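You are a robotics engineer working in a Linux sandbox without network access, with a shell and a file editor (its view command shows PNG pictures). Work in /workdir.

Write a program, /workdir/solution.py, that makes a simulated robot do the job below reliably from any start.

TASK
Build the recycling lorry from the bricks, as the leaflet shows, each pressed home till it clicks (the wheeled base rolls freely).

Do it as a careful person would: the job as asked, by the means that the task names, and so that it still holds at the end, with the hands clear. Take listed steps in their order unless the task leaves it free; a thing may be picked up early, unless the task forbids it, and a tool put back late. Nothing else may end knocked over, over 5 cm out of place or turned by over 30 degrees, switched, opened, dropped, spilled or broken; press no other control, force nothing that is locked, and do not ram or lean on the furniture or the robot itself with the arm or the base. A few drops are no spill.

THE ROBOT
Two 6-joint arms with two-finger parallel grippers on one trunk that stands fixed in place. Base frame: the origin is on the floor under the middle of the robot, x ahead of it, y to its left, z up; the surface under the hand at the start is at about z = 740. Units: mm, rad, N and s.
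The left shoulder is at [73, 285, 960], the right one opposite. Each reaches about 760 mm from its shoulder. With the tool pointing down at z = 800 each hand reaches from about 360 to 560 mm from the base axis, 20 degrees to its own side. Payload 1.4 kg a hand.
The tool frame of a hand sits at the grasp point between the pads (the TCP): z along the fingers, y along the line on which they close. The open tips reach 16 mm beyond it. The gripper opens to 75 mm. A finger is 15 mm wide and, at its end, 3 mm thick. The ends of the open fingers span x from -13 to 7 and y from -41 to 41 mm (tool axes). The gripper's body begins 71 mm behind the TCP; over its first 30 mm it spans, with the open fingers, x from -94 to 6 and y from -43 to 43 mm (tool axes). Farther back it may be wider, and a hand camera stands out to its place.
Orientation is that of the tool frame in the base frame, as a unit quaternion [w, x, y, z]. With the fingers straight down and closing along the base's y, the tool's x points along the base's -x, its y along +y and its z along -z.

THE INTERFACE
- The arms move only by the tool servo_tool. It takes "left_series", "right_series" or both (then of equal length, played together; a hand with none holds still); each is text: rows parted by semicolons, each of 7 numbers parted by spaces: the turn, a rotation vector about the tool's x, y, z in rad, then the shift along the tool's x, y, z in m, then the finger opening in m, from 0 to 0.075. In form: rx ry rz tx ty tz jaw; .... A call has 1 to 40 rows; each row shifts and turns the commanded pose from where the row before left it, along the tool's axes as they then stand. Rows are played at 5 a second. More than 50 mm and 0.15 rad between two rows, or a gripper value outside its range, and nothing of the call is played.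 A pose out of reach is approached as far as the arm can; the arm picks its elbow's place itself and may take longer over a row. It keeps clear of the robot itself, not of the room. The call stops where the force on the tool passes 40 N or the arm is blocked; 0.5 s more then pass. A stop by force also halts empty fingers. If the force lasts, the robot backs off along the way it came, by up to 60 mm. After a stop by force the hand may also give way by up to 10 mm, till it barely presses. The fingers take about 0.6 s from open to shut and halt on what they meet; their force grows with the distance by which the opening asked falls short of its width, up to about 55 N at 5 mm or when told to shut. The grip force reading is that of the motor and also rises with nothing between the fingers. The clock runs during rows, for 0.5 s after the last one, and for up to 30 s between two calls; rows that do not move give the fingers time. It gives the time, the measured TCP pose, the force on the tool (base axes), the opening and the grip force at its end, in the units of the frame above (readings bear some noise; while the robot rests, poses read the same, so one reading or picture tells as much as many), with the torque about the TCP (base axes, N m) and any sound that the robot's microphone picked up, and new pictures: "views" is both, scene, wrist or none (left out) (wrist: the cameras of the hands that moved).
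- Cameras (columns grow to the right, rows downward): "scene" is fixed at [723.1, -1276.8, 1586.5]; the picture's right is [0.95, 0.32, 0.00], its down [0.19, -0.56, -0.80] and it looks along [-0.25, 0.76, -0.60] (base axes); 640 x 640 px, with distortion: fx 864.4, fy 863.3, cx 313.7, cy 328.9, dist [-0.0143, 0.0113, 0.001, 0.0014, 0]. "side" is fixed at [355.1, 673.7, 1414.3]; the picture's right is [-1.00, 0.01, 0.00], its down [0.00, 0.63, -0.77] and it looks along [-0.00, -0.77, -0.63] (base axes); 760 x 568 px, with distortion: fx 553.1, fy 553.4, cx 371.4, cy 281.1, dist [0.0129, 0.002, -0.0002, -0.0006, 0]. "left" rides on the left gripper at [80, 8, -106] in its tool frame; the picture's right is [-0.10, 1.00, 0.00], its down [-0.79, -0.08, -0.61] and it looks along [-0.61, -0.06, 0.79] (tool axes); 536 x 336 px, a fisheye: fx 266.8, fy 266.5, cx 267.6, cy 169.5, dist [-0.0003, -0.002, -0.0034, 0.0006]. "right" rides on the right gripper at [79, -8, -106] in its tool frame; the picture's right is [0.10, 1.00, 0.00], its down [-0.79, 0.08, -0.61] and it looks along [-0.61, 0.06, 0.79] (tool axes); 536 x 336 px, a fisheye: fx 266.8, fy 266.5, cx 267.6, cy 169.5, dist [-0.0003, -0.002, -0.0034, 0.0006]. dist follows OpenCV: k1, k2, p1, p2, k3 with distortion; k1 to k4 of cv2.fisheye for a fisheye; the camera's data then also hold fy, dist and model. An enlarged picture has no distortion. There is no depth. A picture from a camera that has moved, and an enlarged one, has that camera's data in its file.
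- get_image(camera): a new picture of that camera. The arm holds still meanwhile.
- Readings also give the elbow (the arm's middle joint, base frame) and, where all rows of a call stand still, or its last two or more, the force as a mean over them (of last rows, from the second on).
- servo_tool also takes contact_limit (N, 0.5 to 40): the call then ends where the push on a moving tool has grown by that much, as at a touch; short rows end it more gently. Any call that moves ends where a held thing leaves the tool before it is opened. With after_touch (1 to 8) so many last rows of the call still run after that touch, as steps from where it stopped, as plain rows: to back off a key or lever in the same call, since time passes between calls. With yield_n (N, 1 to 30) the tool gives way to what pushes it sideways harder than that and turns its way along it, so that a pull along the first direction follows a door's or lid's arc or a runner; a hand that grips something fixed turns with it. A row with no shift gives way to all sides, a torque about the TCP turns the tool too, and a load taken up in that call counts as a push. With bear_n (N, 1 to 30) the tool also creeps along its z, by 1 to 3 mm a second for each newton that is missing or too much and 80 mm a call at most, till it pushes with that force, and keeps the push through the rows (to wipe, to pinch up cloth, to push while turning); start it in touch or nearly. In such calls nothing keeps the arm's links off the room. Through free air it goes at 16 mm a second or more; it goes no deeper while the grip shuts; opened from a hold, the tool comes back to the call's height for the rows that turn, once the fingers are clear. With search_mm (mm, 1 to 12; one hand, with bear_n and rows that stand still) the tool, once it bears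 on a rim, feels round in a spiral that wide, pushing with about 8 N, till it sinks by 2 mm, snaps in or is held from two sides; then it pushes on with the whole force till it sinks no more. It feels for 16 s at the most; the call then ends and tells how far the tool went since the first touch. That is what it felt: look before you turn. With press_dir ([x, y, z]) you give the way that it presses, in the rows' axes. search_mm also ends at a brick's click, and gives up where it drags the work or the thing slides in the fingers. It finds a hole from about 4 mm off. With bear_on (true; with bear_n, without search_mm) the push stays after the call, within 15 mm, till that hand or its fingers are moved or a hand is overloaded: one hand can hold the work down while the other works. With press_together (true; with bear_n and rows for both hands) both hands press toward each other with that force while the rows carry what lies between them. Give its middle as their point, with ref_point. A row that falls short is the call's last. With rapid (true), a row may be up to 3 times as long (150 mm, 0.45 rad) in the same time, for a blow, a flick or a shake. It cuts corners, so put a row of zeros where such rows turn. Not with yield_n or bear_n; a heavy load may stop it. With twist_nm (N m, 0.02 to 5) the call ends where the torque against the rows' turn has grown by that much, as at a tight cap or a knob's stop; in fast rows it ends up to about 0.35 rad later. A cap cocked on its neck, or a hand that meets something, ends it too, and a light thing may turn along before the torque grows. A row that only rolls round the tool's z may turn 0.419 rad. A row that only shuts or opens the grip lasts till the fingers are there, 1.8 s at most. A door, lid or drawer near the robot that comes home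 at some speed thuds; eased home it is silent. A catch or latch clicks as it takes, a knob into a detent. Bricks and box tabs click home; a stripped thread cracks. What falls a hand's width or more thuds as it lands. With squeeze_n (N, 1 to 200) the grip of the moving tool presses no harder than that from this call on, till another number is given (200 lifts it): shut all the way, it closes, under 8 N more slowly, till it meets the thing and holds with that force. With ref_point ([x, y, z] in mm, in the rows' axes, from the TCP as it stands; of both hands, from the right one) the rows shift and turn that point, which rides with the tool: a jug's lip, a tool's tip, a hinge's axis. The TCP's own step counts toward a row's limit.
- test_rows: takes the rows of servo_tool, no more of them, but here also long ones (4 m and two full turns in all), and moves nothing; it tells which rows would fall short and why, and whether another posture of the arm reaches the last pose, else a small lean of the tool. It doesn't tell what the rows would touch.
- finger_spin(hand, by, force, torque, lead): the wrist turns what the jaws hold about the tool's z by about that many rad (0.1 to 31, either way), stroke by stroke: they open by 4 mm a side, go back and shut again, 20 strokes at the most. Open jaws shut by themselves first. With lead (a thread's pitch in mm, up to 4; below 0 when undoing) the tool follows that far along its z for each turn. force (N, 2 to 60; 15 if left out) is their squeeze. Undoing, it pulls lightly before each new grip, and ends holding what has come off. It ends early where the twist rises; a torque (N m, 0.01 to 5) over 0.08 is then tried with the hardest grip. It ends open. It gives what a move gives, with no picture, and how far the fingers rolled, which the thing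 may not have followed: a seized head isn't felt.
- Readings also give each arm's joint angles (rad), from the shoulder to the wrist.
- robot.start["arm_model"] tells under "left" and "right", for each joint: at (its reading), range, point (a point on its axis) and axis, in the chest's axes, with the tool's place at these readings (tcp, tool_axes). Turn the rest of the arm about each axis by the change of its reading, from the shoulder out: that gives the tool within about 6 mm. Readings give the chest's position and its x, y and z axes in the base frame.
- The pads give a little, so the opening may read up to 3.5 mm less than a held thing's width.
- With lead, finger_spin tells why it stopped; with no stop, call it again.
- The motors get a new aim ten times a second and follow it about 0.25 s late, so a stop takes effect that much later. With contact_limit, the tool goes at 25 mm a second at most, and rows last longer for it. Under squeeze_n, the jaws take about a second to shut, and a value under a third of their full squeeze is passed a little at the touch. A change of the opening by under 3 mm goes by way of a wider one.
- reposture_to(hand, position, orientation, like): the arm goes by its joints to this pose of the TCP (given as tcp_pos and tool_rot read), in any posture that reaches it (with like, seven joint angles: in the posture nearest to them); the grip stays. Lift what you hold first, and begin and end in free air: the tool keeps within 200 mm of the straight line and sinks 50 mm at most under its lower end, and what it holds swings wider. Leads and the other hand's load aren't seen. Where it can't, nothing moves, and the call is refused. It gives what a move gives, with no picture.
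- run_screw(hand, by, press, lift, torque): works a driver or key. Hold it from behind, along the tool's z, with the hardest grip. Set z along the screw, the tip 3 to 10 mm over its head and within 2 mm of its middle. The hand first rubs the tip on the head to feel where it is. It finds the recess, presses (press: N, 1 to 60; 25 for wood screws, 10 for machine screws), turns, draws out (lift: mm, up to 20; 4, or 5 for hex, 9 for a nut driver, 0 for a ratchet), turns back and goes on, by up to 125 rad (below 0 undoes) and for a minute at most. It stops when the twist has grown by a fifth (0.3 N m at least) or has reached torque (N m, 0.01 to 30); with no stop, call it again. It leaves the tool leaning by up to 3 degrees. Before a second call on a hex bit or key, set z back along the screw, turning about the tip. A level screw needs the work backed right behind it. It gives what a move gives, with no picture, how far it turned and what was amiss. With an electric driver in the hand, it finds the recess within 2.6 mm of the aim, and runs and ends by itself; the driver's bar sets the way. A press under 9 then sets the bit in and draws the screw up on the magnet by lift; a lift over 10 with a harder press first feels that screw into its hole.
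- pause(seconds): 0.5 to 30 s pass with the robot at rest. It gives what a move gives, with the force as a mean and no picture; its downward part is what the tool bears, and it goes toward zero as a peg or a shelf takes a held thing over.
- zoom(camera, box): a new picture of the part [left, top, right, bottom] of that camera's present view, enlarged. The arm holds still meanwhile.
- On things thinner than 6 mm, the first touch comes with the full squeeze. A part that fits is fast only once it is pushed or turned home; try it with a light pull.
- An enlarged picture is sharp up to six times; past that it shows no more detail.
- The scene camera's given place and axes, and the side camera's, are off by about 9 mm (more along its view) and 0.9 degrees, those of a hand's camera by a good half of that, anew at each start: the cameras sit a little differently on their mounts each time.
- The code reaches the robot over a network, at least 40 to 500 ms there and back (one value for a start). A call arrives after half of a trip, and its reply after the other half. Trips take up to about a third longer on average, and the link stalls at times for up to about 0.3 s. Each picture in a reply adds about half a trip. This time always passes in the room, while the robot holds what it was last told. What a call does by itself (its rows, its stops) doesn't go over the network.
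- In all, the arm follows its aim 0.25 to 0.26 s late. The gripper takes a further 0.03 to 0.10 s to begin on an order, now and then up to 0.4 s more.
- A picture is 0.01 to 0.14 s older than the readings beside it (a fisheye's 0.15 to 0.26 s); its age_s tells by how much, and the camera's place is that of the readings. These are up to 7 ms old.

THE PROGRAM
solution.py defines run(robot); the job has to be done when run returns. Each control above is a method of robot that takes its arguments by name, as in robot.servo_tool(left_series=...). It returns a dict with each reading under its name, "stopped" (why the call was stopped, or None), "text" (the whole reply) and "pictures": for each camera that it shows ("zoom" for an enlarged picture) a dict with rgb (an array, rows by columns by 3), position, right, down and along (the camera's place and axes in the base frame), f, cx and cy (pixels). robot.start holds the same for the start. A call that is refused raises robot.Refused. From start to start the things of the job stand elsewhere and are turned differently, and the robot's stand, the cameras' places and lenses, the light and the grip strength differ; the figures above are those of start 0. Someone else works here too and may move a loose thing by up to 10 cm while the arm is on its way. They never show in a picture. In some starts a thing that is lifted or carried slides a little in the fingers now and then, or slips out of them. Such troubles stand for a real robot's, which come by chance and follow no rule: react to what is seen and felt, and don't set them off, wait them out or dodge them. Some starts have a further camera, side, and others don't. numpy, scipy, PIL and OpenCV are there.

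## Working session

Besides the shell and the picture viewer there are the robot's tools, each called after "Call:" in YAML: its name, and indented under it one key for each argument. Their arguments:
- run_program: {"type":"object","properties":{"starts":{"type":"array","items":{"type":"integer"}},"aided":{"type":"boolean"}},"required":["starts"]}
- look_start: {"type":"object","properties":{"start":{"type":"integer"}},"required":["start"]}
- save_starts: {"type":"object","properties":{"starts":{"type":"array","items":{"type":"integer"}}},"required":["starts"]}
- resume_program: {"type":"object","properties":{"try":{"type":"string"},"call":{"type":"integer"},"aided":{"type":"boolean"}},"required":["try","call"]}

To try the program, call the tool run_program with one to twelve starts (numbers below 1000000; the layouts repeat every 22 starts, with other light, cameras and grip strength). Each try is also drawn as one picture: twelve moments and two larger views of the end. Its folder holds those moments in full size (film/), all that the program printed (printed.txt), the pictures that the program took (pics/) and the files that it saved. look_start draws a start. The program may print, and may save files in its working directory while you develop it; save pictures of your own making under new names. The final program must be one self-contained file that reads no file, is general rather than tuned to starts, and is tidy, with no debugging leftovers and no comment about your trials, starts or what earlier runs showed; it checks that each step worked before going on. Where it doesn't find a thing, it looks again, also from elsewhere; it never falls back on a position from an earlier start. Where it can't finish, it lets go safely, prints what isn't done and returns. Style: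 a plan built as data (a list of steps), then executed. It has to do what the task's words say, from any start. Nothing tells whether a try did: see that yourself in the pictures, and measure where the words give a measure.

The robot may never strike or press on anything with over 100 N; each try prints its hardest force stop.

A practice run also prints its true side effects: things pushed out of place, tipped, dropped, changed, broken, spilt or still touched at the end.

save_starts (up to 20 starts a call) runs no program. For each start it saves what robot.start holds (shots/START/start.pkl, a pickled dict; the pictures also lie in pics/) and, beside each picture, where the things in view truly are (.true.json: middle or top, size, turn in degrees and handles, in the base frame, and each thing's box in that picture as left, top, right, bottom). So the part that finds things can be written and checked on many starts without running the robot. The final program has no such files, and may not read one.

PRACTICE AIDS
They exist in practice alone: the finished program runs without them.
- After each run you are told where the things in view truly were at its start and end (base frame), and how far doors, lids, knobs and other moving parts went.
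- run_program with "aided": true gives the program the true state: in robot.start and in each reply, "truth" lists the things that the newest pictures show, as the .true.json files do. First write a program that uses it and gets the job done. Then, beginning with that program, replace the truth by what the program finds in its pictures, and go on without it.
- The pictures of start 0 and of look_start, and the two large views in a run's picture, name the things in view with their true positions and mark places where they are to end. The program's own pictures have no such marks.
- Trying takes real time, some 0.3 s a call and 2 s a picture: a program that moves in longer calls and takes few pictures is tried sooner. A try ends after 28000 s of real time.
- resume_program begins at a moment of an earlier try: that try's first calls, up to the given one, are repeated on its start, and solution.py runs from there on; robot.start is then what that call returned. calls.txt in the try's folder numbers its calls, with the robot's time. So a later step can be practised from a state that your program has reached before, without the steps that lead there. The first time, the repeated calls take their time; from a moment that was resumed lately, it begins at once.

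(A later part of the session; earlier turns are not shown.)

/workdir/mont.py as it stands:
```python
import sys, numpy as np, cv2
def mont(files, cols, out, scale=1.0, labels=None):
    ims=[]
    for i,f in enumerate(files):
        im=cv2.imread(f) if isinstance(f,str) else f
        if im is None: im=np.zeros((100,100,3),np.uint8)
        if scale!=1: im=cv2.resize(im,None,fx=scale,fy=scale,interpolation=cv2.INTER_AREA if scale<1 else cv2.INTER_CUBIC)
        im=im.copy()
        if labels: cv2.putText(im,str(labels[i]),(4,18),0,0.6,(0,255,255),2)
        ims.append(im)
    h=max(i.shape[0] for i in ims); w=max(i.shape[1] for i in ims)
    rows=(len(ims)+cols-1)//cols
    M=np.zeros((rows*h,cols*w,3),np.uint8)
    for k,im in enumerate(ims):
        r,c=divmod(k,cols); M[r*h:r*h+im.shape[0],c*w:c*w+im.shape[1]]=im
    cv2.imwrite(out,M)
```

View /workdir/v/a.png

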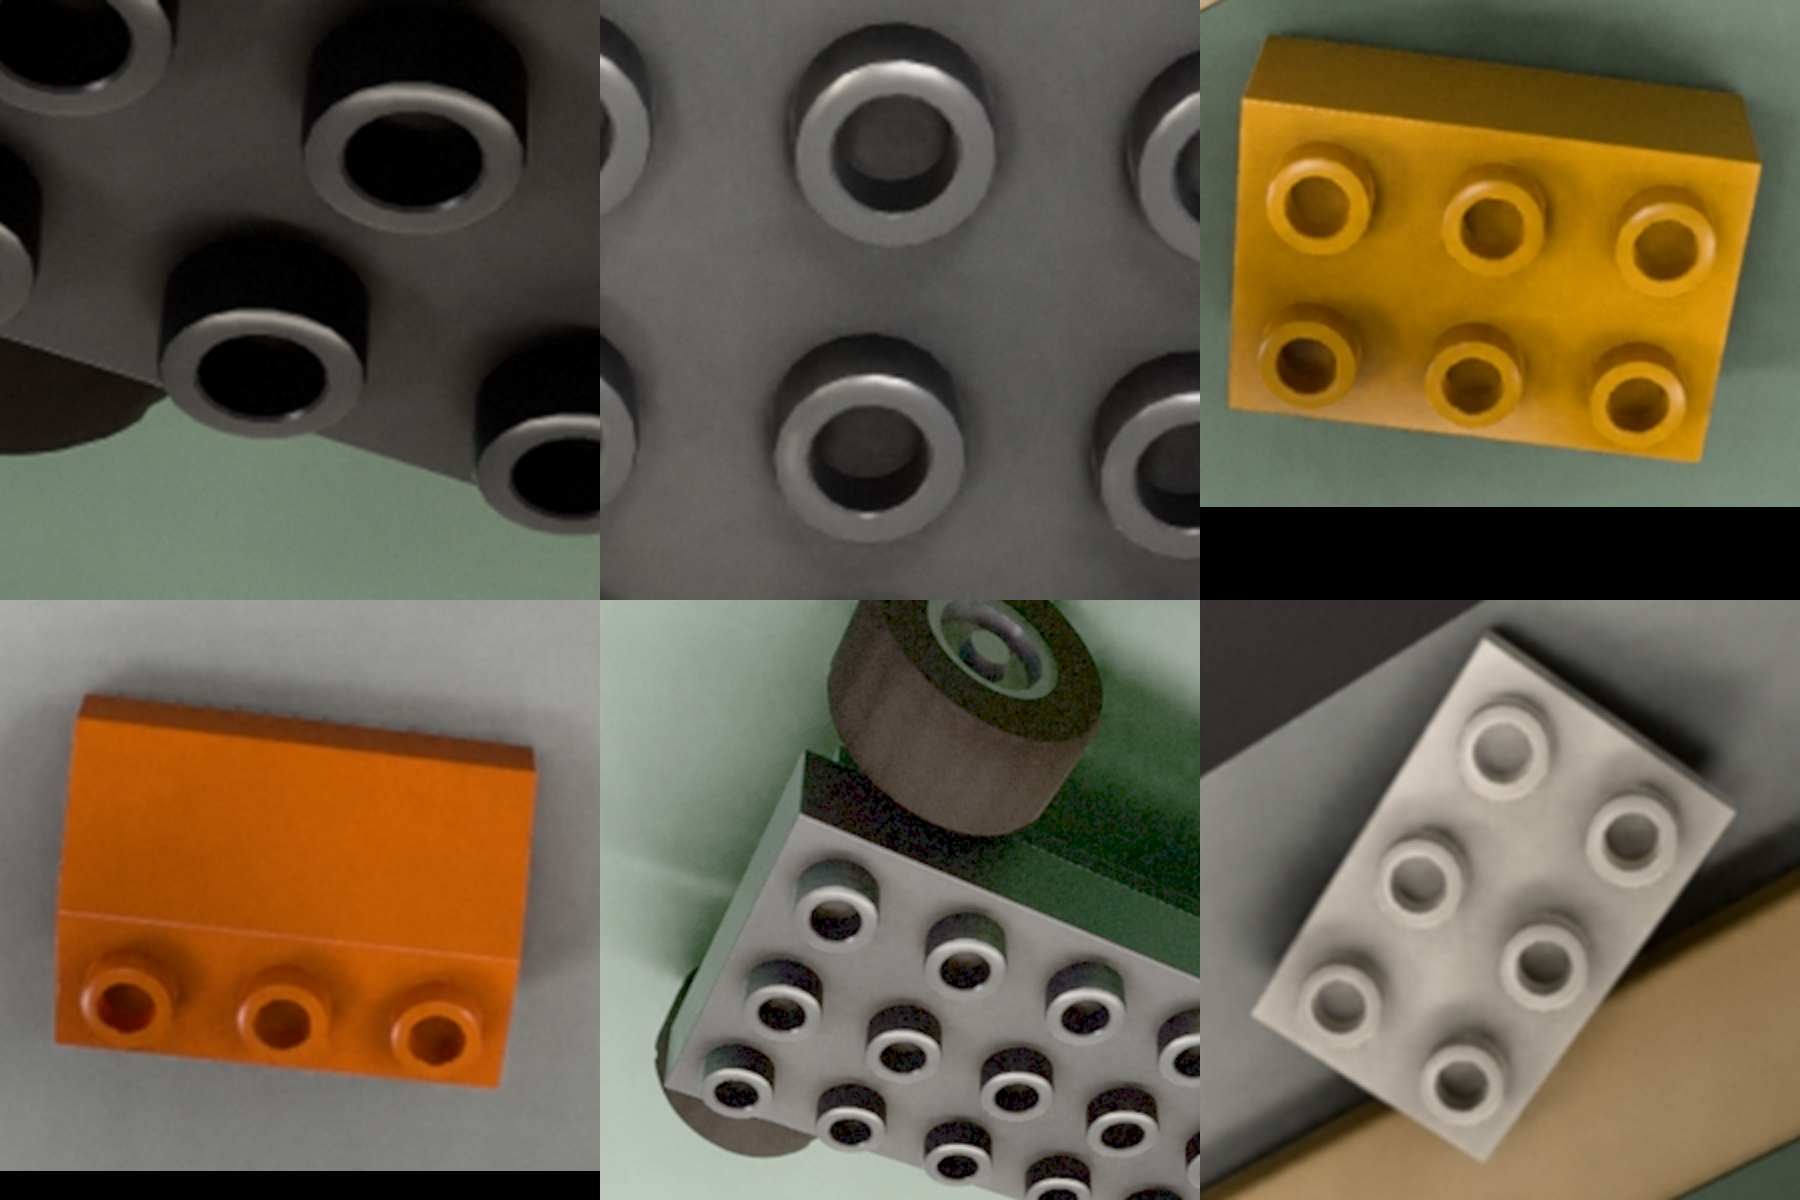

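```bash
mkdir -p /workdir/src; cd /workdir; cat > src/a_geom.py <<'EOF'
"""Builds the recycling lorry of the leaflet from loose bricks."""
import itertools
import re

import cv2
import numpy as np
from scipy.spatial.transform import Rotation


# ------------------------------------------------------------------ geometry (mm, rad)

X, Y, Z = np.eye(3)
DEG = np.pi / 180


def turn(vector):
    return cv2.Rodrigues(np.asarray(vector, float))[0]


def turn_of(matrix):
    return Rotation.from_matrix(matrix).as_rotvec()


def pose(place=(0, 0, 0), axes=None):
    frame = np.eye(4)
    frame[:3, 3] = place
    if axes is not None:
        frame[:3, :3] = axes
    return frame


def flat(x, y, z, yaw=0.0):
    return pose((x, y, z), turn(Z * yaw))


def inverse(frame):
    return pose(-frame[:3, :3].T @ frame[:3, 3], frame[:3, :3].T)


def apply(frame, points):
    return np.asarray(points, float) @ frame[:3, :3].T + frame[:3, 3]


def shifted(frame, offset):
    return pose(frame[:3, 3] + offset, frame[:3, :3])


def nudged(frame, step):
    """The frame after a shift (step[:3]) and a turn (step[3:]) along its own axes."""
    return frame @ pose(step[:3], turn(step[3:]))


def difference(start, end):
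    """The step for nudged() that leads from one frame to another."""
    relative = inverse(start) @ end
    return np.r_[relative[:3, 3], turn_of(relative[:3, :3])]


def yaw_of(frame):
    return np.arctan2(frame[1, 0], frame[0, 0])


def tilt_of(frame):
    return np.arccos(np.clip(frame[2, 2], -1, 1))


def wrap(angle, period=2 * np.pi):
    return (angle + period / 2) % period - period / 2


def length(vector):
    return np.linalg.norm(vector, axis=-1)


def unit(vector):
    return vector / (length(vector)[..., None] + 1e-12)
EOF
cat > src/b_shapes.py <<'EOF'


# ------------------------------------------------------------------ shapes of the parts

PITCH, PLAY = 16.0, 0.1
BRICK, PLATE = 19.2, 6.4
STUD_HEIGHT, STUD_OUTER, STUD_INNER = 3.8, 4.7, 3.0
BASE_DECK, BASE_BELLY = 32.0, 12.8


class Body:
    """Convex solids and hollow studs, with points along their edges."""

    def __init__(self, edges, solids, studs):
        self.edges = edges  # a row holds a point, its tangent and the normals of two faces
        self.solids = solids  # each an array of planes: n . x + d <= 0 inside
        self.studs = studs  # the middle of each stud's foot

    def moved(self, frame):
        axes, place = frame[:3, :3], frame[:3, 3]
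        edges = self.edges @ axes.T
        edges[:, 0] += place
        solids = [np.c_[s[:, :3] @ axes.T, s[:, 3] - s[:, :3] @ axes.T @ place]
                  for s in self.solids]
        return Body(edges, solids, apply(frame, self.studs))

    def __add__(self, other):
        return Body(np.concatenate([self.edges, other.edges]), self.solids + other.solids,
                    np.concatenate([self.studs, other.studs]))

    def hides(self, points, eye, margin=-0.25):
        """Which points the solids, grown by the margin, hide from the eye."""
        hidden = np.zeros(len(points), bool)
        for planes in self.solids:
            here = points @ planes[:, :3].T + planes[:, 3] - margin
            rise = (eye - points) @ planes[:, :3].T
            cut = -here / np.where(np.abs(rise) < 1e-9, 1e-9, rise)
            enter = np.where(rise <= -1e-9, cut, 0).max(axis=1)
            leave = np.where(rise > -1e-9, cut, 1).min(axis=1)
            hidden |= enter < leave
        return hidden

    def visible(self, eye):
        """The edge points that an eye at this place sees."""
        sight = eye - self.edges[:, 0]
        facing = np.einsum('nij,nj->ni', self.edges[:, 2:], unit(sight)).max(axis=1) > 0.05
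        edges, sight = self.edges[facing], sight[facing]
        points = edges[:, 0]
        hidden = self.hides(points, eye)
        if len(self.studs):
            climb = self.studs[:, 2] + STUD_HEIGHT - points[:, 2:]
            near = (climb > 0.5) & (climb < 30)
            for drop in (0.0, STUD_HEIGHT / 2):
                share = np.maximum(climb - drop, 0) / np.maximum(sight[:, 2:], 1e-3)
                dx = points[:, :1] + share * sight[:, :1] - self.studs[:, 0]
                dy = points[:, 1:2] + share * sight[:, 1:2] - self.studs[:, 1]
                hidden |= (near & (dx * dx + dy * dy < (STUD_OUTER + 0.3) ** 2)).any(axis=1)
        return edges[~hidden]


def prism(profile, width, studs=(), spacing=1.6):
    """A profile in x and z (anticlockwise), drawn out along y, with studs on top."""
    corners = np.array([(x, 0, z) for x, z in profile], float)
    sides = np.roll(corners, -1, axis=0) - corners
    normals = np.cross(Y, unit(sides))
    edges = []

    def line(start, end, first, second):
        count = max(2, int(length(end - start) / spacing))
        for share in (np.arange(count) + 0.5) / count:
            edges.append([start + share * (end - start), unit(end - start), first, second])

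    half = Y * width / 2
    for k, corner in enumerate(corners):
        line(corner - half, corner + half, normals[k - 1], normals[k])
        for sign in (-1, 1):
            line(corner + sign * half, corner + sides[k] + sign * half, normals[k], sign * Y)
    studs = np.array([(x, y, corners[:, 2].max()) for x, y in studs]).reshape(-1, 3)
    for stud, angle in itertools.product(studs, np.arange(12) * np.pi / 6):
        for radius, phase in ((STUD_OUTER, 0), (STUD_INNER, np.pi / 12)):
            out = np.array([np.cos(angle + phase), np.sin(angle + phase), 0])
            edges.append([stud + radius * out + Z * STUD_HEIGHT, np.cross(Z, out), Z, Z])
    planes = np.c_[normals, -(normals * corners).sum(axis=1)]
    planes = np.r_[planes, [[0, 1, 0, -width / 2], [0, -1, 0, -width / 2]]]
    return Body(np.array(edges), [planes], studs)


def block(rows, height, bottom=0.0, studded=True):
    """A part three studs wide; its origin is under its middle, its y runs across the lorry."""
    half = rows * PITCH / 2 - PLAY
    studs = [((r - (rows - 1) / 2) * PITCH, c * PITCH) for r in range(rows) for c in (-1, 0, 1)]
    return prism([(-half, bottom), (half, bottom), (half, height), (-half, height)],
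                 3 * PITCH - 2 * PLAY, studs if studded else ())


def slope():
    half = PITCH - PLAY
    return prism([(-half, 0), (half, 0), (half, BRICK), (0, BRICK), (-half, 4.8)],
                 3 * PITCH - 2 * PLAY, [(PITCH / 2, c * PITCH) for c in (-1, 0, 1)])


SHAPES = {'brick': block(2, BRICK), 'plate': block(2, PLATE), 'bar': block(1, BRICK),
          'tile': block(2, PLATE, studded=False), 'slope': slope(),
          'base': block(12, BASE_DECK, BASE_BELLY)}
EOF
cat > src/c_view.py <<'EOF'


# ------------------------------------------------------------------ fitting a shape to a picture

class View:
    """An enlarged picture of a hand camera. All poses here are in the camera's frame."""

    def __init__(self, picture):
        self.rgb = np.ascontiguousarray(picture['rgb'])
        self.focal = float(picture['f'])
        self.centre = np.array([picture['cx'], picture['cy']], float) - 0.5
        self.size = np.array(self.rgb.shape[1::-1])
        self.tones = np.sqrt(self.rgb.astype(np.float32) + 16) * 20
        self.screens = []  # bodies that may stand before what is looked at
        self._fields = {}

    def project(self, points):
        return self.centre + self.focal * points[..., :2] / np.maximum(points[..., 2:], 1.0)

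    def rays(self, pixels):
        pixels = np.asarray(pixels, float)
        return np.concatenate([(pixels - self.centre) / self.focal,
                               np.ones(pixels.shape[:-1] + (1,))], axis=-1)

    def field(self, blur):
        """Per pixel: the edge's direction as a doubled angle, and its strength over the grain."""
        if blur not in self._fields:
            smooth = cv2.GaussianBlur(self.tones, (0, 0), blur)
            gx, gy = (cv2.Scharr(smooth, cv2.CV_32F, k, 1 - k) for k in (1, 0))
            xx, yy, xy = ((a * b) @ np.ones(3, np.float32) for a, b in ((gx, gx), (gy, gy), (gx, gy)))
            grain = np.percentile((xx + yy)[::4, ::4], 35) + 300 / blur ** 2
            self._fields[blur] = np.dstack([xx - yy, 2 * xy, xx + yy]) / np.float32(grain)
        return self._fields[blur]

    def outline(self, body, frame):
        """The body's visible edge points, their pixels and the edges' normals in the picture."""
        edges = body.visible(inverse(frame)[:3, 3])
        points = apply(frame, edges[:, 0])
        pixels = self.project(points)
        keep = ((pixels > 4) & (pixels < self.size - 5)).all(axis=1) & (points[:, 2] > 20)
        for screen, margin in self.screens:
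            keep &= ~screen.hides(points, np.zeros(3), margin)
        edges = edges[keep]
        return (edges, *self.trace(edges, frame))

    def trace(self, edges, frame):
        pixels = self.project(apply(frame, edges[:, 0]))
        along = unit(self.project(apply(frame, edges[:, 0] + 0.1 * edges[:, 1])) - pixels)
        return pixels, along[:, ::-1] * [1, -1]

    def across(self, pixels, normals, offsets, blur):
        """Edge strength along each normal, counting only edges that run the model's way."""
        spots = (pixels[:, None] + offsets[:, None] * normals[:, None]).astype(np.float32)
        found = cv2.remap(self.field(blur), spots, None, cv2.INTER_LINEAR)
        doubled = np.c_[normals[:, 0] ** 2 - normals[:, 1] ** 2, 2 * normals.prod(axis=1)]
        agreement = (found[..., :2] * doubled[:, None]).sum(axis=2) / (found[..., 2] + 1e-6)
        return np.sqrt(found[..., 2]) * np.clip(agreement, 0, 1) ** 2

    def matches(self, pixels, normals, reach, blur):
        """For each point the offset to the best edge near it, and how clear that edge is."""
        step = max(0.7, blur * 0.7)
        offsets = np.arange(-np.ceil(2 * reach / step) - 1, np.ceil(2 * reach / step) + 2) * step
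        strength = self.across(pixels, normals, offsets, blur)
        left, middle, right = strength[:, :-2], strength[:, 1:-1], strength[:, 2:]
        clear = np.where((middle > left) & (middle >= right), middle ** 2 / (middle ** 2 + 16), 0)
        best = (clear * np.sqrt(middle) * np.exp(-0.5 * (offsets[1:-1] / reach) ** 2)).argmax(axis=1)
        rows = np.arange(len(best))
        left, middle, right = left[rows, best], middle[rows, best], right[rows, best]
        fine = np.clip((right - left) / (2 * (2 * middle - left - right) + 1e-6), -0.5, 0.5)
        return offsets[best + 1] + fine * step, clear[rows, best]

    def fit(self, body, frame, reach=2.0, prior=None):
        """Moves the body till its edges lie on the picture's; reach is the first error in mm.

        A prior is a pose with the spread of its six steps. Returns the pose and its score."""
        scale = self.focal / frame[2, 3]
        finest = max(1.2, 0.22 * scale)
        reach = max(reach * scale, finest)
        stages = np.geomspace(reach, finest, 2 + int(2.2 * np.log(reach / finest)))
        for reach in (*stages, finest):
            edges, pixels, normals = self.outline(body, frame)
            if len(edges) < 20:
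                return frame, 0.0
            offsets, clear = self.matches(pixels, normals, reach, 1.0 if reach < 6 else 2.0)
            targets = pixels + offsets[:, None] * normals
            for _ in range(3):
                points = apply(frame, edges[:, 0])
                misses = ((targets - self.project(points)) * normals).sum(axis=1)
                pull = np.c_[normals, -(normals * points[:, :2]).sum(axis=1) / points[:, 2]]
                pull = (pull * self.focal / points[:, 2:]) @ frame[:3, :3]
                slopes = np.c_[pull, np.cross(edges[:, 0], pull)]
                weights = clear / (1 + (2 * misses / reach) ** 2) ** 2 / reach ** 2
                normal = (slopes.T * weights) @ slopes + np.diag([0.05] * 3 + [30.0] * 3)
                push = (slopes.T * weights) @ misses
                if prior is not None:
                    stiffness = 1 / np.square(prior[1])
                    normal += np.diag(stiffness)
                    push += stiffness * difference(frame, prior[0])
                frame = nudged(frame, np.linalg.solve(normal, push))
        return frame, self.score(body, frame)

    def support(self, body, frame):
        """The visible edge points, and for each how well the picture bears it out (0 to 1)."""
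        edges, pixels, normals = self.outline(body, frame)
        if len(edges) < 20:
            return edges, np.zeros(len(edges))
        reach = max(1.2, 0.22 * self.focal / frame[2, 3])
        offsets, clear = self.matches(pixels, normals, reach, 1.0)
        return edges, clear * np.exp(-0.5 * (offsets / reach) ** 2)

    def score(self, body, frame):
        borne = self.support(body, frame)[1]
        return float(borne.sum() / max(len(borne), 40))

    def slide(self, body, frame, radius, keep=3):
        """The best places for the body within a radius (mm), shifted square to the line of sight."""
        scale = self.focal / frame[2, 3]
        _, pixels, normals = self.outline(body, frame)
        if len(pixels) < 20:
            return []
        shrink = int(np.clip(round(scale * 0.7), 1, 6))
        key = ('coarse', shrink)
        if key not in self._fields:
            field = self.field(1.0 if shrink < 3 else 2.0)
            field = field[..., :2] / (field[..., 2:] + 25)
            self._fields[key] = cv2.GaussianBlur(field, (0, 0), 0.6 * shrink)[::shrink, ::shrink]
        span = int(radius * scale / shrink) + 1
        cells = np.round(pixels / shrink).astype(int)
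        low = cells.min(axis=0)
        pattern = np.zeros((*(cells.max(axis=0) - low + 1)[::-1], 2), np.float32)
        doubled = np.c_[normals[:, 0] ** 2 - normals[:, 1] ** 2, 2 * normals.prod(axis=1)]
        np.add.at(pattern, tuple((cells - low).T[::-1]), doubled / len(cells))
        padded = cv2.copyMakeBorder(self._fields[key], span, span + 1, span, span + 1, 0)
        window = padded[low[1]:low[1] + pattern.shape[0] + 2 * span,
                        low[0]:low[0] + pattern.shape[1] + 2 * span]
        scores = cv2.matchTemplate(window, pattern, cv2.TM_CCORR)
        rows, columns = np.nonzero(scores == cv2.dilate(scores, np.ones((5, 5))))
        places = []
        for k in np.argsort(-scores[rows, columns])[:keep]:
            offset = (np.array([columns[k], rows[k], span]) - span) * shrink / scale
            places.append((scores[rows[k], columns[k]], shifted(frame, offset)))
        return places

    def find(self, body, guesses, radius, reach=2.0, spread=None, tries=4):
        """The best fit of the body near any of the guessed poses, and its score."""
        places = [place for guess in guesses for place in self.slide(body, guess, radius)]
        places.sort(key=lambda place: -place[0])
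        fits = [self.fit(body, frame, reach, None if spread is None else (frame, spread))
                for _, frame in places[:tries]]
        return max(fits, key=lambda fit: fit[1], default=(guesses[0], 0.0))
EOF
cat > dev.py <<'EOF'
import sys, json, glob, pickle, time, numpy as np, cv2
for _f in sorted(glob.glob('/workdir/src/[a-y]_*.py')): exec(compile(open(_f).read(),_f,'exec'))
from mont import mont
np.set_printoptions(precision=2, suppress=True, linewidth=200)
def loadpic(f):
    d=json.load(open(f[:-4]+'.json')); d={k:(np.array(v) if isinstance(v,list) else v) for k,v in d.items()}
    d['rgb']=cv2.imread(f)[...,::-1].copy(); return d
def camT(p):
    R=np.c_[p['right'],p['down'],p['along']]; u,_,v=np.linalg.svd(R); return pose(p['position'],u@v)
def draw(view,items,k=1,im=None):
    im=cv2.resize(view.rgb[...,::-1],None,fx=k,fy=k,interpolation=cv2.INTER_CUBIC) if im is None else im
    for body,T in items:
        e,s=view.support(body,T)
        if not len(e): continue
        px=view.trace(e,T)[0]
        for p,w in zip(px,s): cv2.circle(im,tuple(np.round(((p+.5)*k-.5)*16).astype(int)),14,(0,255,0) if w>.4 else (255,0,255),-1,cv2.LINE_AA,4)
    return im
def fmt(T): return f'{T[:3,3]} yaw {yaw_of(T)/DEG:.1f} up {T[:2,2]/DEG}'
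EOF
cat > t1.py <<'EOF'
from dev import *
R='runs/005_start0/pics/%03d_zoom.png'
cases=[(R%3,'slope',flat(293,-656,740,-60*DEG)),(R%11,'tile',flat(383,-663,740,32*DEG)),(R%13,'tile',flat(383,-663,740,32*DEG)),(R%27,'tile',flat(406,-485,749,177*DEG)),
(R%29,'base',flat(448,-276,749,72*DEG)),(R%34,'base',flat(448,-276,749,72*DEG)),(R%40,'base',flat(448,-276,749,72*DEG)),(R%43,'brick',flat(508,-99,749,105*DEG)),(R%45,'brick',flat(508,-99,749,105*DEG)),
(R%48,'brick',flat(250,-151,749,10*DEG)),(R%50,'brick',flat(250,-151,749,10*DEG)),('runs/004_start0/pics/065_zoom.png','brick',flat(294,-305,749,-34*DEG))]
ims=[];out=[]
for f,k,W in cases:
    p=loadpic(f); t=time.time(); v=View(p); C=camT(p)
    g=[inverse(C)@W@flat(0,0,dz,a*DEG) for a in (-4,0,4) for dz in (-8,0,8)]
    T,s=v.find(SHAPES[k],g,25)
    print(f[-12:],k,round(s,2),fmt(C@T),'d',(C@T)[:3,3]-W[:3,3],round(time.time()-t,2))
    ims.append(draw(v,[(SHAPES[k],T)])); out.append((f,k,T))
pickle.dump(out,open('t1.pkl','wb'))
mont(ims,4,'v/a.png',0.9)
EOF
python3 t1.py
```

```text
003_zoom.png slope 0.77 [ 283.45 -674.61  745.  ] yaw -61.6 up [ 1.23 -0.45] d [ -9.55 -18.61   5.  ] 0.14
011_zoom.png tile 0.87 [ 378.52 -676.1   746.01] yaw 30.8 up [-0.71  3.58] d [ -4.48 -13.1    6.01] 0.1
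013_zoom.png tile 0.77 [ 377.25 -675.66  747.45] yaw 32.7 up [-1.03  2.91] d [ -5.75 -12.66   7.45] 0.11
027_zoom.png tile 0.92 [ 404.56 -492.15  753.48] yaw 175.5 up [-1.02  2.13] d [-1.44 -7.15  4.48] 0.1
029_zoom.png base 0.76 [ 450.97 -274.15  754.06] yaw 71.3 up [-1.45  0.54] d [2.97 1.85 5.06] 0.23
034_zoom.png base 0.68 [ 451.64 -280.99  759.31] yaw 70.4 up [-2.47  0.51] d [ 3.64 -4.99 10.31] 0.24
040_zoom.png base 0.8 [ 452.05 -272.25  754.13] yaw 72.8 up [-2.17 -0.53] d [4.05 3.75 5.13] 0.22
043_zoom.png brick 0.84 [509.57 -87.81 756.63] yaw 103.0 up [-2.45 -1.27] d [ 1.57 11.19  7.63] 0.12
045_zoom.png brick 0.83 [511.15 -94.09 756.37] yaw 104.8 up [-1.92 -1.56] d [3.15 4.91 7.37] 0.13
048_zoom.png brick 0.87 [ 248.47 -139.9   753.63] yaw 8.7 up [-3.34 -1.58] d [-1.53 11.1   4.63] 0.12
050_zoom.png brick 0.85 [ 248.57 -139.41  754.27] yaw 10.5 up [-3.25 -1.96] d [-1.43 11.59  5.27] 0.13
065_zoom.png brick 0.85 [ 296.96 -307.15  751.74] yaw -34.9 up [-2.38  0.4 ] d [ 2.96 -2.15  2.74] 0.12
```

View /workdir/v/a.png

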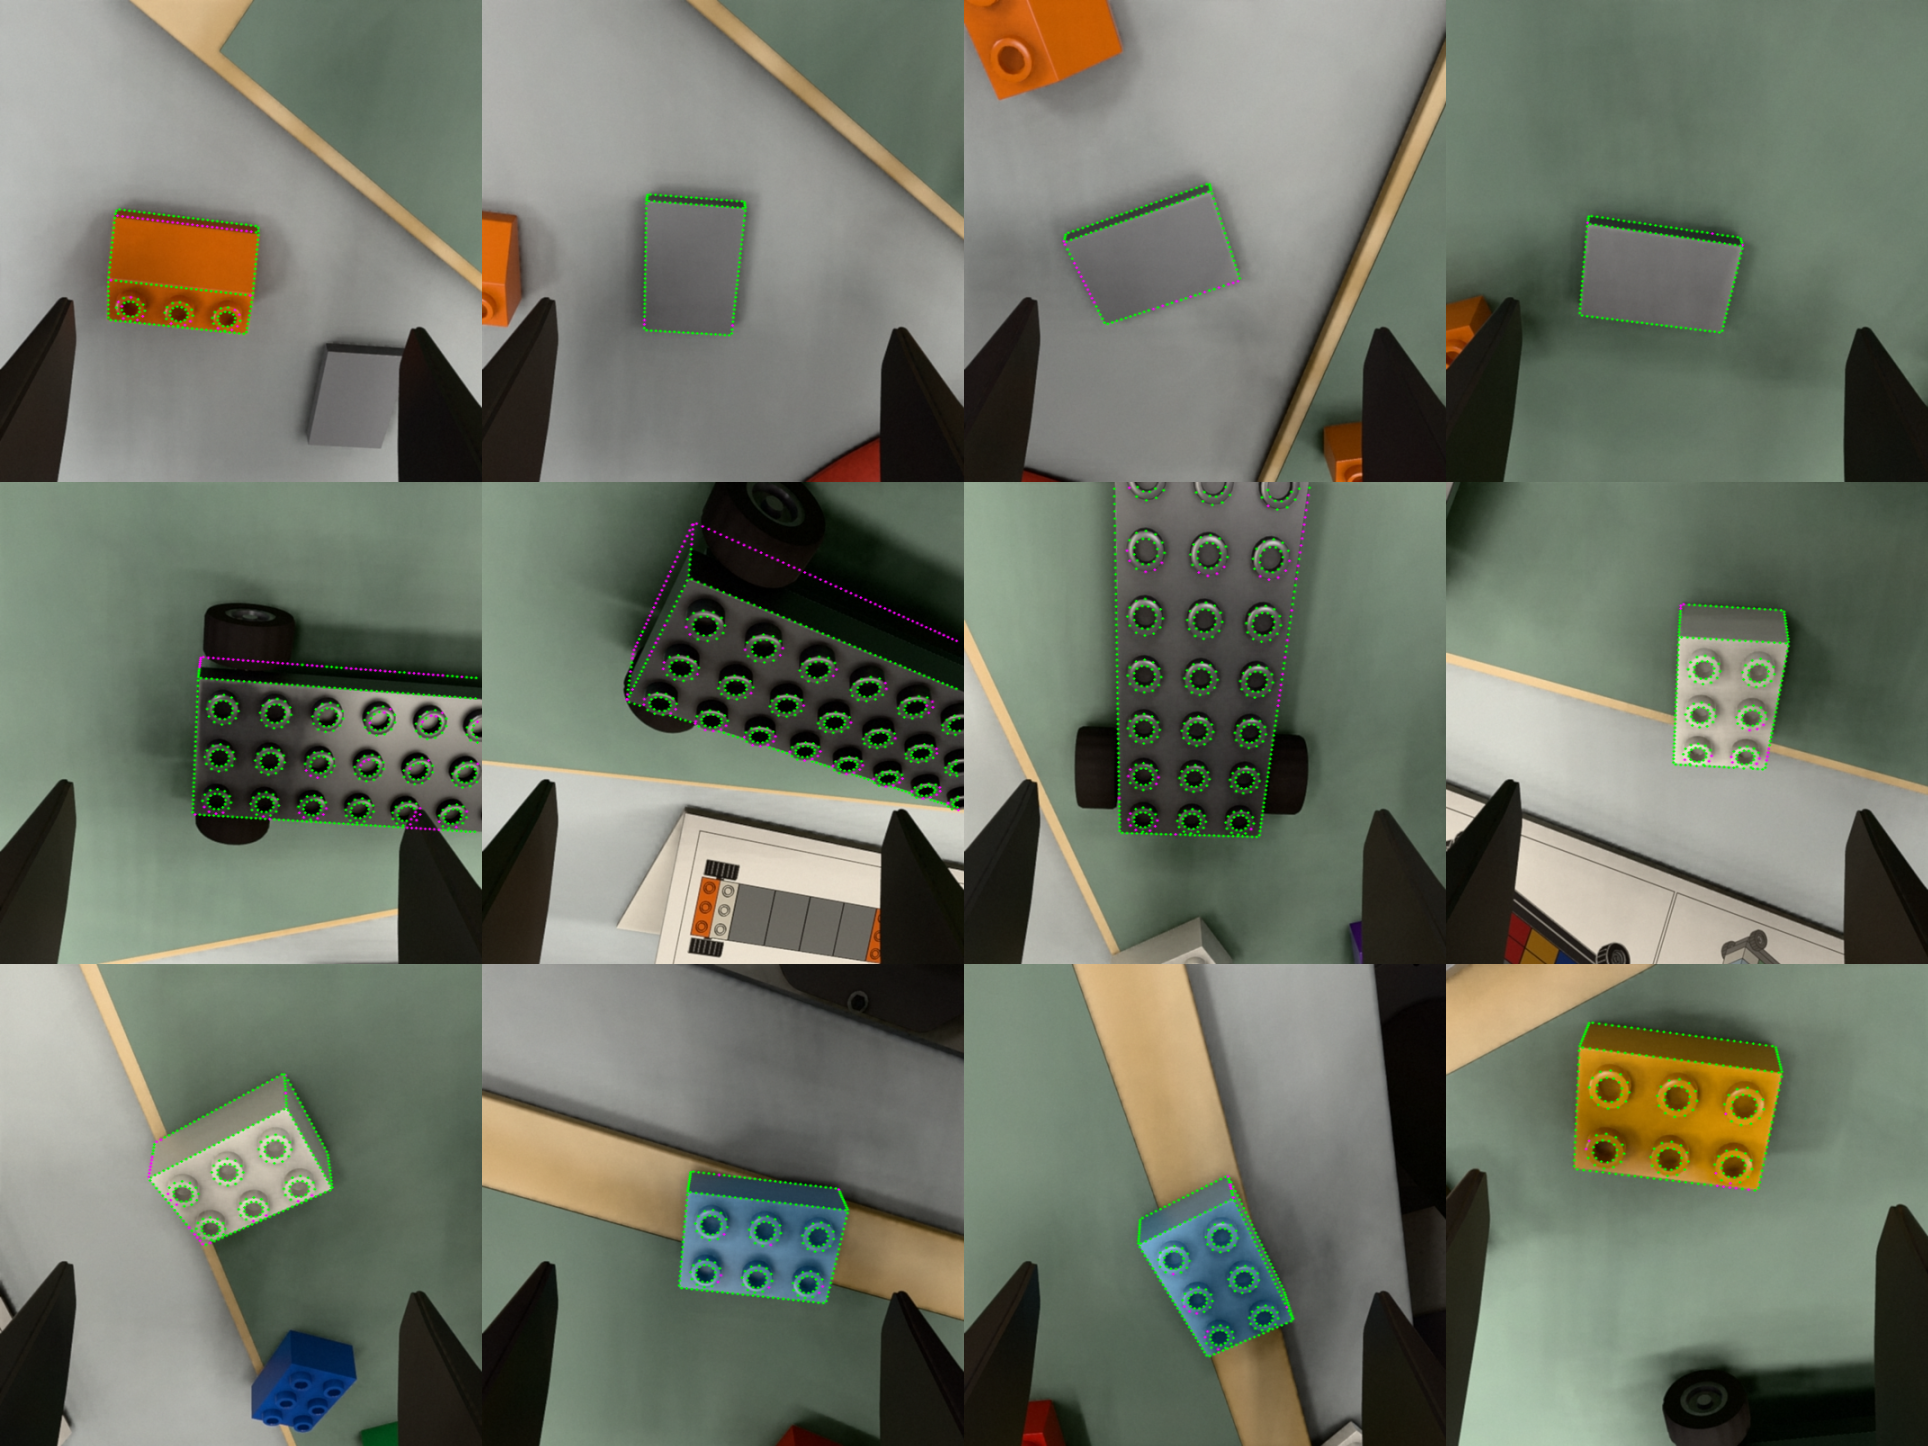

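```bash
cd /workdir; cat > t2.py <<'EOF'
import dev
from dev import *
from scipy.optimize import least_squares
cases=pickle.load(open('t1.pkl','rb'))
for f,k,W in [('runs/004_start0/pics/067_zoom.png','brick',flat(297,-307,752,-34*DEG)),('runs/005_start0/pics/035_zoom.png','base',flat(451.6,-281,759.3,70.4*DEG)@pose(axes=turn([-.022,-.03,0]))),('runs/005_start0/pics/041_zoom.png','base',flat(452,-272,754,72.8*DEG)),('runs/005_start0/pics/037_zoom.png','base',flat(452,-272,754,72.8*DEG)),('runs/005_start0/pics/032_zoom.png','base',flat(452,-272,754,72.8*DEG))]:
    p=loadpic(f); v=View(p); T,s=v.find(SHAPES[k],[inverse(camT(p))@W],7); print(f,s); cases.append((f,k,T))
names=['PLAY','BRICK','STUD_HEIGHT','STUD_OUTER','STUD_INNER','PLATE','BELLY','LIP','RIDGE']
def shapes(x):
    d=dict(zip(names,x)); g=dev.__dict__
    for n in names[:6]: g[n]=d[n]
    h=16-d['PLAY']
    pr=lambda *a: prism(*a,spacing=1.55)
    def blk(rows,H,b=0,st=True):
        half=rows*8-d['PLAY']; return pr([(-half,b),(half,b),(half,H),(-half,H)],48-2*d['PLAY'],[((r-(rows-1)/2)*16,c*16) for r in range(rows) for c in (-1,0,1)] if st else ())
    return {'brick':blk(2,d['BRICK']),'tile':blk(2,d['PLATE'],0,False),'base':blk(12,32,d['BELLY']),
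      'slope':pr([(-h,0),(h,0),(h,d['BRICK']),(d['RIDGE'],d['BRICK']),(-h,d['LIP'])],48-2*d['PLAY'],[(8,c*16) for c in (-1,0,1)])}
x=np.array([.1,19.2,3.8,4.7,3.0,6.4,19.2,6.4,0.])
views=[View(loadpic(f)) for f,_,_ in cases]; Ts=[T for _,_,T in cases]
for it in range(5):
    S=shapes(x); data=[]
    for i,(v,(f,k,_)) in enumerate(zip(views,cases)):
        Ts[i],s=v.fit(S[k],Ts[i],0.6)
        e,px,n=v.outline(S[k],Ts[i]); off,cl=v.matches(px,n,4 if it<2 else 1.5,1.0)
        idx=np.array([np.argmin(np.abs(S[k].edges[:,0]-q).sum(1)) for q in e[:,0]])
        data.append((idx,px+off[:,None]*n,n,cl))
    cnt={k:len(b.edges) for k,b in S.items()}
    D=[]
    for j in range(len(x)):
        y=x.copy(); y[j]+=1e-3; S2=shapes(y); D.append({k:(S2[k].edges[:,0]-S[k].edges[:,0])/1e-3 for k in S})
    def res(z):
        out=[]
        for i,(v,(f,k,_)) in enumerate(zip(views,cases)):
            idx,t,n,cl=data[i]; P=S[k].edges[idx,0]+sum(D[j][k][idx]*z[j] for j in range(len(x)))
            out.append(((t-v.project(apply(nudged(Ts[i],z[len(x)+6*i:len(x)+6*i+6]),P)))*n).sum(1)*cl)
        return np.concatenate(out)
    r=least_squares(res,np.zeros(len(x)+6*len(cases)),loss='cauchy',f_scale=0.7,max_nfev=15,x_scale=np.r_[np.ones(len(x)),np.tile([1,1,1,.02,.02,.02],len(cases))])
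    for i in range(len(cases)): Ts[i]=nudged(Ts[i],r.x[len(x)+6*i:len(x)+6*i+6])
    x=x+r.x[:len(x)]; print(dict(zip(names,x.round(2).tolist())),np.median(np.abs(r.fun)))
EOF
python3 t2.py
```

```text
runs/004_start0/pics/067_zoom.png 0.8524155201984133
runs/005_start0/pics/035_zoom.png 0.7913605923233522
runs/005_start0/pics/041_zoom.png 0.8554799948661495
runs/005_start0/pics/037_zoom.png 0.7495279146624265
runs/005_start0/pics/032_zoom.png 0.5635425192286946
{'PLAY': 0.25, 'BRICK': 18.84, 'STUD_HEIGHT': 4.14, 'STUD_OUTER': 4.6, 'STUD_INNER': 2.92, 'PLATE': 6.37, 'BELLY': 21.7, 'LIP': 6.42, 'RIDGE': 0.59} 0.22572037506916529
{'PLAY': 0.25, 'BRICK': 18.84, 'STUD_HEIGHT': 4.14, 'STUD_OUTER': 4.6, 'STUD_INNER': 2.92, 'PLATE': 6.37, 'BELLY': 21.74, 'LIP': 6.45, 'RIDGE': 0.61} 0.21683358344468937
{'PLAY': 0.25, 'BRICK': 18.84, 'STUD_HEIGHT': 4.15, 'STUD_OUTER': 4.61, 'STUD_INNER': 2.92, 'PLATE': 6.38, 'BELLY': 21.73, 'LIP': 6.45, 'RIDGE': 0.61} 0.18578360502239705
{'PLAY': 0.25, 'BRICK': 18.84, 'STUD_HEIGHT': 4.15, 'STUD_OUTER': 4.61, 'STUD_INNER': 2.92, 'PLATE': 6.38, 'BELLY': 21.73, 'LIP': 6.45, 'RIDGE': 0.61} 0.18638842073901868
{'PLAY': 0.25, 'BRICK': 18.84, 'STUD_HEIGHT': 4.15, 'STUD_OUTER': 4.61, 'STUD_INNER': 2.92, 'PLATE': 6.38, 'BELLY': 21.73, 'LIP': 6.45, 'RIDGE': 0.61} 0.18677137208257433
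```

```bash
cd /workdir
python3 - <<'EOF'
import re
s=open('/workdir/src/b_shapes.py').read()
s=s.replace("PITCH, PLAY = 16.0, 0.1","PITCH, PLAY, BEVEL = 16.0, 0.25, 0.15").replace("3.8, 4.7, 3.0","4.15, 4.6, 2.92").replace("32.0, 12.8","32.0, 21.7")
s=s.replace("""    return prism([(-half, bottom), (half, bottom), (half, height), (-half, height)],
""","""    low, high = bottom + BEVEL, height - BEVEL
    return prism([(-half, low), (half, low), (half, high), (-half, high)],
""")
s=s.replace("""    half = PITCH - PLAY
    return prism([(-half, 0), (half, 0), (half, BRICK), (0, BRICK), (-half, 4.8)],""","""    half, high = PITCH - PLAY, BRICK - BEVEL
    return prism([(-half, BEVEL), (half, BEVEL), (half, high), (0.6, high), (-half, 6.6)],""")
open('/workdir/src/b_shapes.py','w').write(s)
EOF
cat > build.sh <<'EOF'
#!/bin/bash
cd /workdir
if [ -n "$1" ]; then cat src/[a-y]_*.py "$@" > solution.py; else cat src/*.py > solution.py; fi
python3 -m py_compile solution.py && wc -l solution.py
EOF
chmod +x build.sh; mkdir -p exp; cat > exp/common.py <<'EOF'

import pickle, time
np.set_printoptions(precision=2, suppress=True, linewidth=200)
DOWN_=np.diag([-1.,1,-1])
def down_(p,yaw=0,lean=0,roll=0): return pose(p,turn(Z*yaw*DEG)@turn(X*roll*DEG)@turn(-Y*lean*DEG)@DOWN_)
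def tcp_(r,h):
    q=r[h+'_tool_rot']; return pose(r[h+'_tcp_pos'],Rotation.from_quat([q[1],q[2],q[3],q[0]]).as_matrix())
def rows_(A,B,jaw,step=40,tn=0.14):
    w=turn_of(A[:3,:3].T@B[:3,:3]); d=B[:3,3]-A[:3,3]
    n=int(max(1,np.ceil(np.linalg.norm(d)/step),np.ceil(np.linalg.norm(w)/tn)))
    out=[];R=A[:3,:3]
    for i in range(n):
        out.append([*(w/n),*(R.T@d/n/1000),jaw/1000]); R=R@turn(w/n)
    return out
def txt_(rs): return ';'.join(' '.join('%.6f'%x for x in r) for r in rs)
def err_(A,B): return np.r_[B[:3,3]-A[:3,3], turn_of(B[:3,:3]@A[:3,:3].T)/DEG]
def camT(p):
    R=np.c_[p['right'],p['down'],p['along']]; u,_,v=np.linalg.svd(R); return pose(p['position'],u@v)
class Rig:
    def __init__(s,robot):
        s.robot=robot; s.r=robot.start; s.cmd={h:tcp_(s.r,h) for h in ('left','right')}; s.log=[]; s.jaw={'left':75,'right':75}
    def ok(s,h,B):
        t=s.robot.test_rows(**{h+'_series':txt_(rows_(s.cmd[h],B,75))})['text']
        return 'fall short' not in t
    def go(s,h,B,jaw=None,extra=0,step=40,quiet=False,**k):
        if jaw is not None: s.jaw[h]=jaw
        rs=rows_(s.cmd[h],B,s.jaw[h],step)+[[0]*6+[s.jaw[h]/1000]]*extra
        s.r=r=s.robot.servo_tool(**{h+'_series':txt_(rs)},**k); s.cmd[h]=B
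        if not quiet: print(len(rs),'cmd',B[:3,3],'err',err_(B,tcp_(r,h)),'F',r.get(h+'_mean force',r[h+'_contact_force']),r['stopped'],'t',r['clock'],r[h+'_opening'],s.notes(r))
        if 'out of reach' in r['text'] or r['stopped']: s.cmd[h]=tcp_(r,h)
        return r
    def notes(s,r):
        return [l for l in r['text'].split('\n') if not re.match(r'(left_|right_|chest|clock|\w+ joints allow)',l)]
    def zoom(s,h,box,tag=None,cam=None):
        p=s.robot.zoom(camera=cam or h,box=box)['pictures']['zoom']
        s.log.append(dict(h=h,tag=tag,pic=p,cmd=s.cmd[h].copy(),r={a:b for a,b in s.r.items() if a!='pictures'}))
        return p
    def save(s): pickle.dump((s.robot.start['arm_model'],s.robot.start.get('truth'),s.log),open('log.pkl','wb'))
EOF
cat > exp/e3.py <<'EOF'
def run(robot):
    g=Rig(robot); truth=robot.start['truth']; rng=np.random.default_rng(1)
    g.go('left',down_([300,420,980],20))
    for h,sy in (('right',-300),('left',300)):
        things=[t for t in truth if t['tilt']==0 and 'tile' not in t['name'] and 'slope' not in t['name'] and np.hypot(t['centre'][0]-60,t['centre'][1]-sy)<560]
        n=0
        for k in range(200):
            t=things[rng.integers(len(things))]; c=np.array(t['centre'])
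            az=np.degrees(np.arctan2(c[1]-sy,c[0]-60))
            B=down_([c[0],c[1],rng.uniform(865,900)],az+rng.uniform(-90,90),rng.uniform(-5,25),rng.uniform(-12,12))
            B[:3,3]+=(B[:3,0]*[1,1,0])*(10+B[0:2,2]@-B[0:2,0]*110)
            W=B[:3,3]-167*B[:3,2]-44*B[:3,0]
            if not 230<np.hypot(W[0]-60,W[1]-sy)<490 or W[0]>560: continue
            if not g.ok(h,B): continue
            g.go(h,B,quiet=True); g.zoom(h,[168,10,368,210],t)
            for j in range(2):
                B=B@pose(rng.uniform(-8,8,3),turn(rng.uniform(-.03,.03,3)))
                g.go(h,B,quiet=True); g.zoom(h,[168,10,368,210],t)
            n+=1
            if n>=(14 if h=='right' else 6): break
        g.go(h,down_([300,sy*1.4,980],np.sign(sy)*20))
    g.save()
EOF
cat > exp/e4.py <<'EOF'
def run(robot):
    g=Rig(robot); side=robot.start['pictures']['side']; h='left'
    P=np.array([355,200,1000.]); d=unit(P-side['position'])
    for k,(jaw,sgn) in enumerate(((75,'y'),(0,'y'),(75,'x'),(48,'x'),(0,'x'))):
        if sgn=='y':
            y=-d; x=unit(np.cross(y,np.array([0,0,-1.]))); z=np.cross(x,y)
        else:
            x=-d; y=unit(np.cross(np.array([0,0,-1.]),x)); z=np.cross(x,y)
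        B=pose(P,np.c_[x,y,z]); print(B)
        g.go(h,B,jaw=jaw,extra=4)
        g.go(h,B@pose(),quiet=True)
        c=(P-40*z-side['position'])@camT(side)[:3,:3]; u=side['cx']+side['f']*c[0]/c[2]; v=side['cy']+side['f']*c[1]/c[2]
        g.zoom(h,[int(u-120),int(v-120),int(u+120),int(v+120)],cam='side')
        g.zoom(h,[168,90,368,290])
    g.save()
EOF
./build.sh exp/common.py exp/e4.py
```

```text
384 solution.py
```

Call:
run_program:
  starts: [0]

```text
start 0: the program ran to its end; ended at 10 s after 20 calls; force stops 0; side effects: none; picture: runs/006_start0/film.png
truly, at the start (base frame, mm): dark grey wheeled base middle [448.0, -276.0, 767.0], turned -108.0 degrees; blue two-by-three brick middle [333.0, 296.0, 752.0], turned 35.0 degrees; yellow two-by-three brick middle [294.0, -305.0, 761.0], turned -124.0 degrees; red two-by-three brick middle [349.0, -89.0, 761.0], turned 79.0 degrees; green two-by-three brick middle [356.0, 92.0, 761.0], turned -116.0 degrees; black two-by-three brick middle [289.0, 175.0, 761.0], turned 54.0 degrees; white two-by-three brick middle [508.0, -99.0, 761.0], turned 15.0 degrees; blue two-by-three brick middle [513.0, 25.0, 761.0], turned 54.0 degrees; yellow two-by-three brick middle [297.0, 21.0, 761.0], turned -91.0 degrees; red two-by-three brick middle [406.0, 23.0, 761.0], turned 96.0 degrees; green two-by-three brick middle [465.0, 102.0, 761.0], turned -166.0 degrees; orange two-by-three sloped brick middle [293.0, -656.0, 752.0], turned 120.0 degrees; light blue two-by-three brick middle [250.0, -151.0, 760.0], turned -80.0 degrees; grey two-by-three building tile middle [383.0, -663.0, 743.0], turned -58.0 degrees; grey two-by-three building tile middle [406.0, -485.0, 752.0], turned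 87.0 degrees; grey two-by-three building tile middle [220.0, -564.0, 748.0], turned 108.0 degrees
truly, at the end (base frame, mm): dark grey wheeled base middle [448.0, -276.0, 767.0], turned -108.0 degrees; blue two-by-three brick middle [333.0, 296.0, 752.0], turned 35.0 degrees; yellow two-by-three brick middle [294.0, -305.0, 761.0], turned -124.0 degrees; red two-by-three brick middle [349.0, -89.0, 761.0], turned 79.0 degrees; green two-by-three brick middle [356.0, 92.0, 761.0], turned -116.0 degrees; black two-by-three brick middle [289.0, 175.0, 761.0], turned 54.0 degrees; white two-by-three brick middle [508.0, -99.0, 761.0], turned 15.0 degrees; blue two-by-three brick middle [513.0, 25.0, 761.0], turned 54.0 degrees; yellow two-by-three brick middle [297.0, 21.0, 761.0], turned -91.0 degrees; red two-by-three brick middle [406.0, 23.0, 761.0], turned 96.0 degrees; green two-by-three brick middle [465.0, 102.0, 761.0], turned -166.0 degrees; orange two-by-three sloped brick middle [293.0, -656.0, 752.0], turned 120.0 degrees; light blue two-by-three brick middle [250.0, -151.0, 760.0], turned -80.0 degrees; grey two-by-three building tile middle [383.0, -663.0, 743.0], turned -58.0 degrees; grey two-by-three building tile middle [406.0, -485.0, 752.0], turned 87.0 degrees; grey two-by-three building tile middle [220.0, -564.0, 748.0], turned 108.0 degrees
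[[  -1.      0.      0.    355.  ]
 [   0.      0.75    0.66  200.  ]
 [   0.      0.66   -0.75 1000.  ]
 [   0.      0.      0.      1.  ]]
10 cmd [ 355.  200. 1000.] err [ -76.2  -181.8   -13.    -37.16    0.26   -0.02] F [-2.6, 3.4, -2.2] None t 0.8 74.9 ['left hand out of reach, approached as far as the arm can: row 1 (row 1: joint 4 at its end (1 is at the shoulder); short by 10.0 mm and 0.035 rad)']
[[  -1.      0.      0.    355.  ]
 [   0.      0.75    0.66  200.  ]
 [   0.      0.66   -0.75 1000.  ]
 [   0.      0.      0.      1.  ]]
9 cmd [ 355.  200. 1000.] err [ -72.2  -174.5   -15.6   -35.9    -0.06   -0.14] F [1.1, -2.4, 1.1] None t 2.9 0.0 ['left hand out of reach, approached as far as the arm can: row 1 (row 1: joint 4 at its end (1 is at the shoulder); short by 33.0 mm and 0.122 rad)']
[[   0.      1.      0.    355.  ]
 [   0.75   -0.      0.66  200.  ]
 [   0.66    0.     -0.75 1000.  ]
 [   0.      0.      0.      1.  ]]
16 cmd [ 355.  200. 1000.] err [ -70.1  -167.7   -18.2   -27.6   -36.11   82.7 ] F [0.6, -1.0, 0.3] None t 5.1 74.9 ['left hand out of reach, approached as far as the arm can: row 1 (row 1: joint 4 at its end (1 is at the shoulder); short by 14.0 mm and 0.122 rad)']
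[[   0.      1.      0.    355.  ]
 [   0.75   -0.      0.66  200.  ]
 [   0.66    0.     -0.75 1000.  ]
 [   0.      0.      0.      1.  ]]
16 cmd [ 355.  200. 1000.] err [ -68.7  -162.7   -19.    -27.61  -35.17   80.28] F [1.2, -1.0, 0.5] None t 7.2 47.5 ['left hand out of reach, approached as far as the arm can: row 1 (row 1: joint 4 at its end (1 is at the shoulder); short by 12.0 mm and 0.105 rad)']
[[   0.      1.      0.    355.  ]
 [   0.75   -0.      0.66  200.  ]
 [   0.66    0.     -0.75 1000.  ]
 [   0.      0.      0.      1.  ]]
16 cmd [ 355.  200. 1000.] err [ -68.1  -156.5   -21.8   -27.    -34.17   78.2 ] F [1.5, -0.8, 1.2] None t 9.4 0.0 ['left hand out of reach, approached as far as the arm can: row 1 (row 1: joint 4 at its end (1 is at the shoulder); short by 13.0 mm and 0.122 rad)']
```

```bash
cd /workdir; ./build.sh exp/common.py exp/e3.py
```

```text
391 solution.py
```

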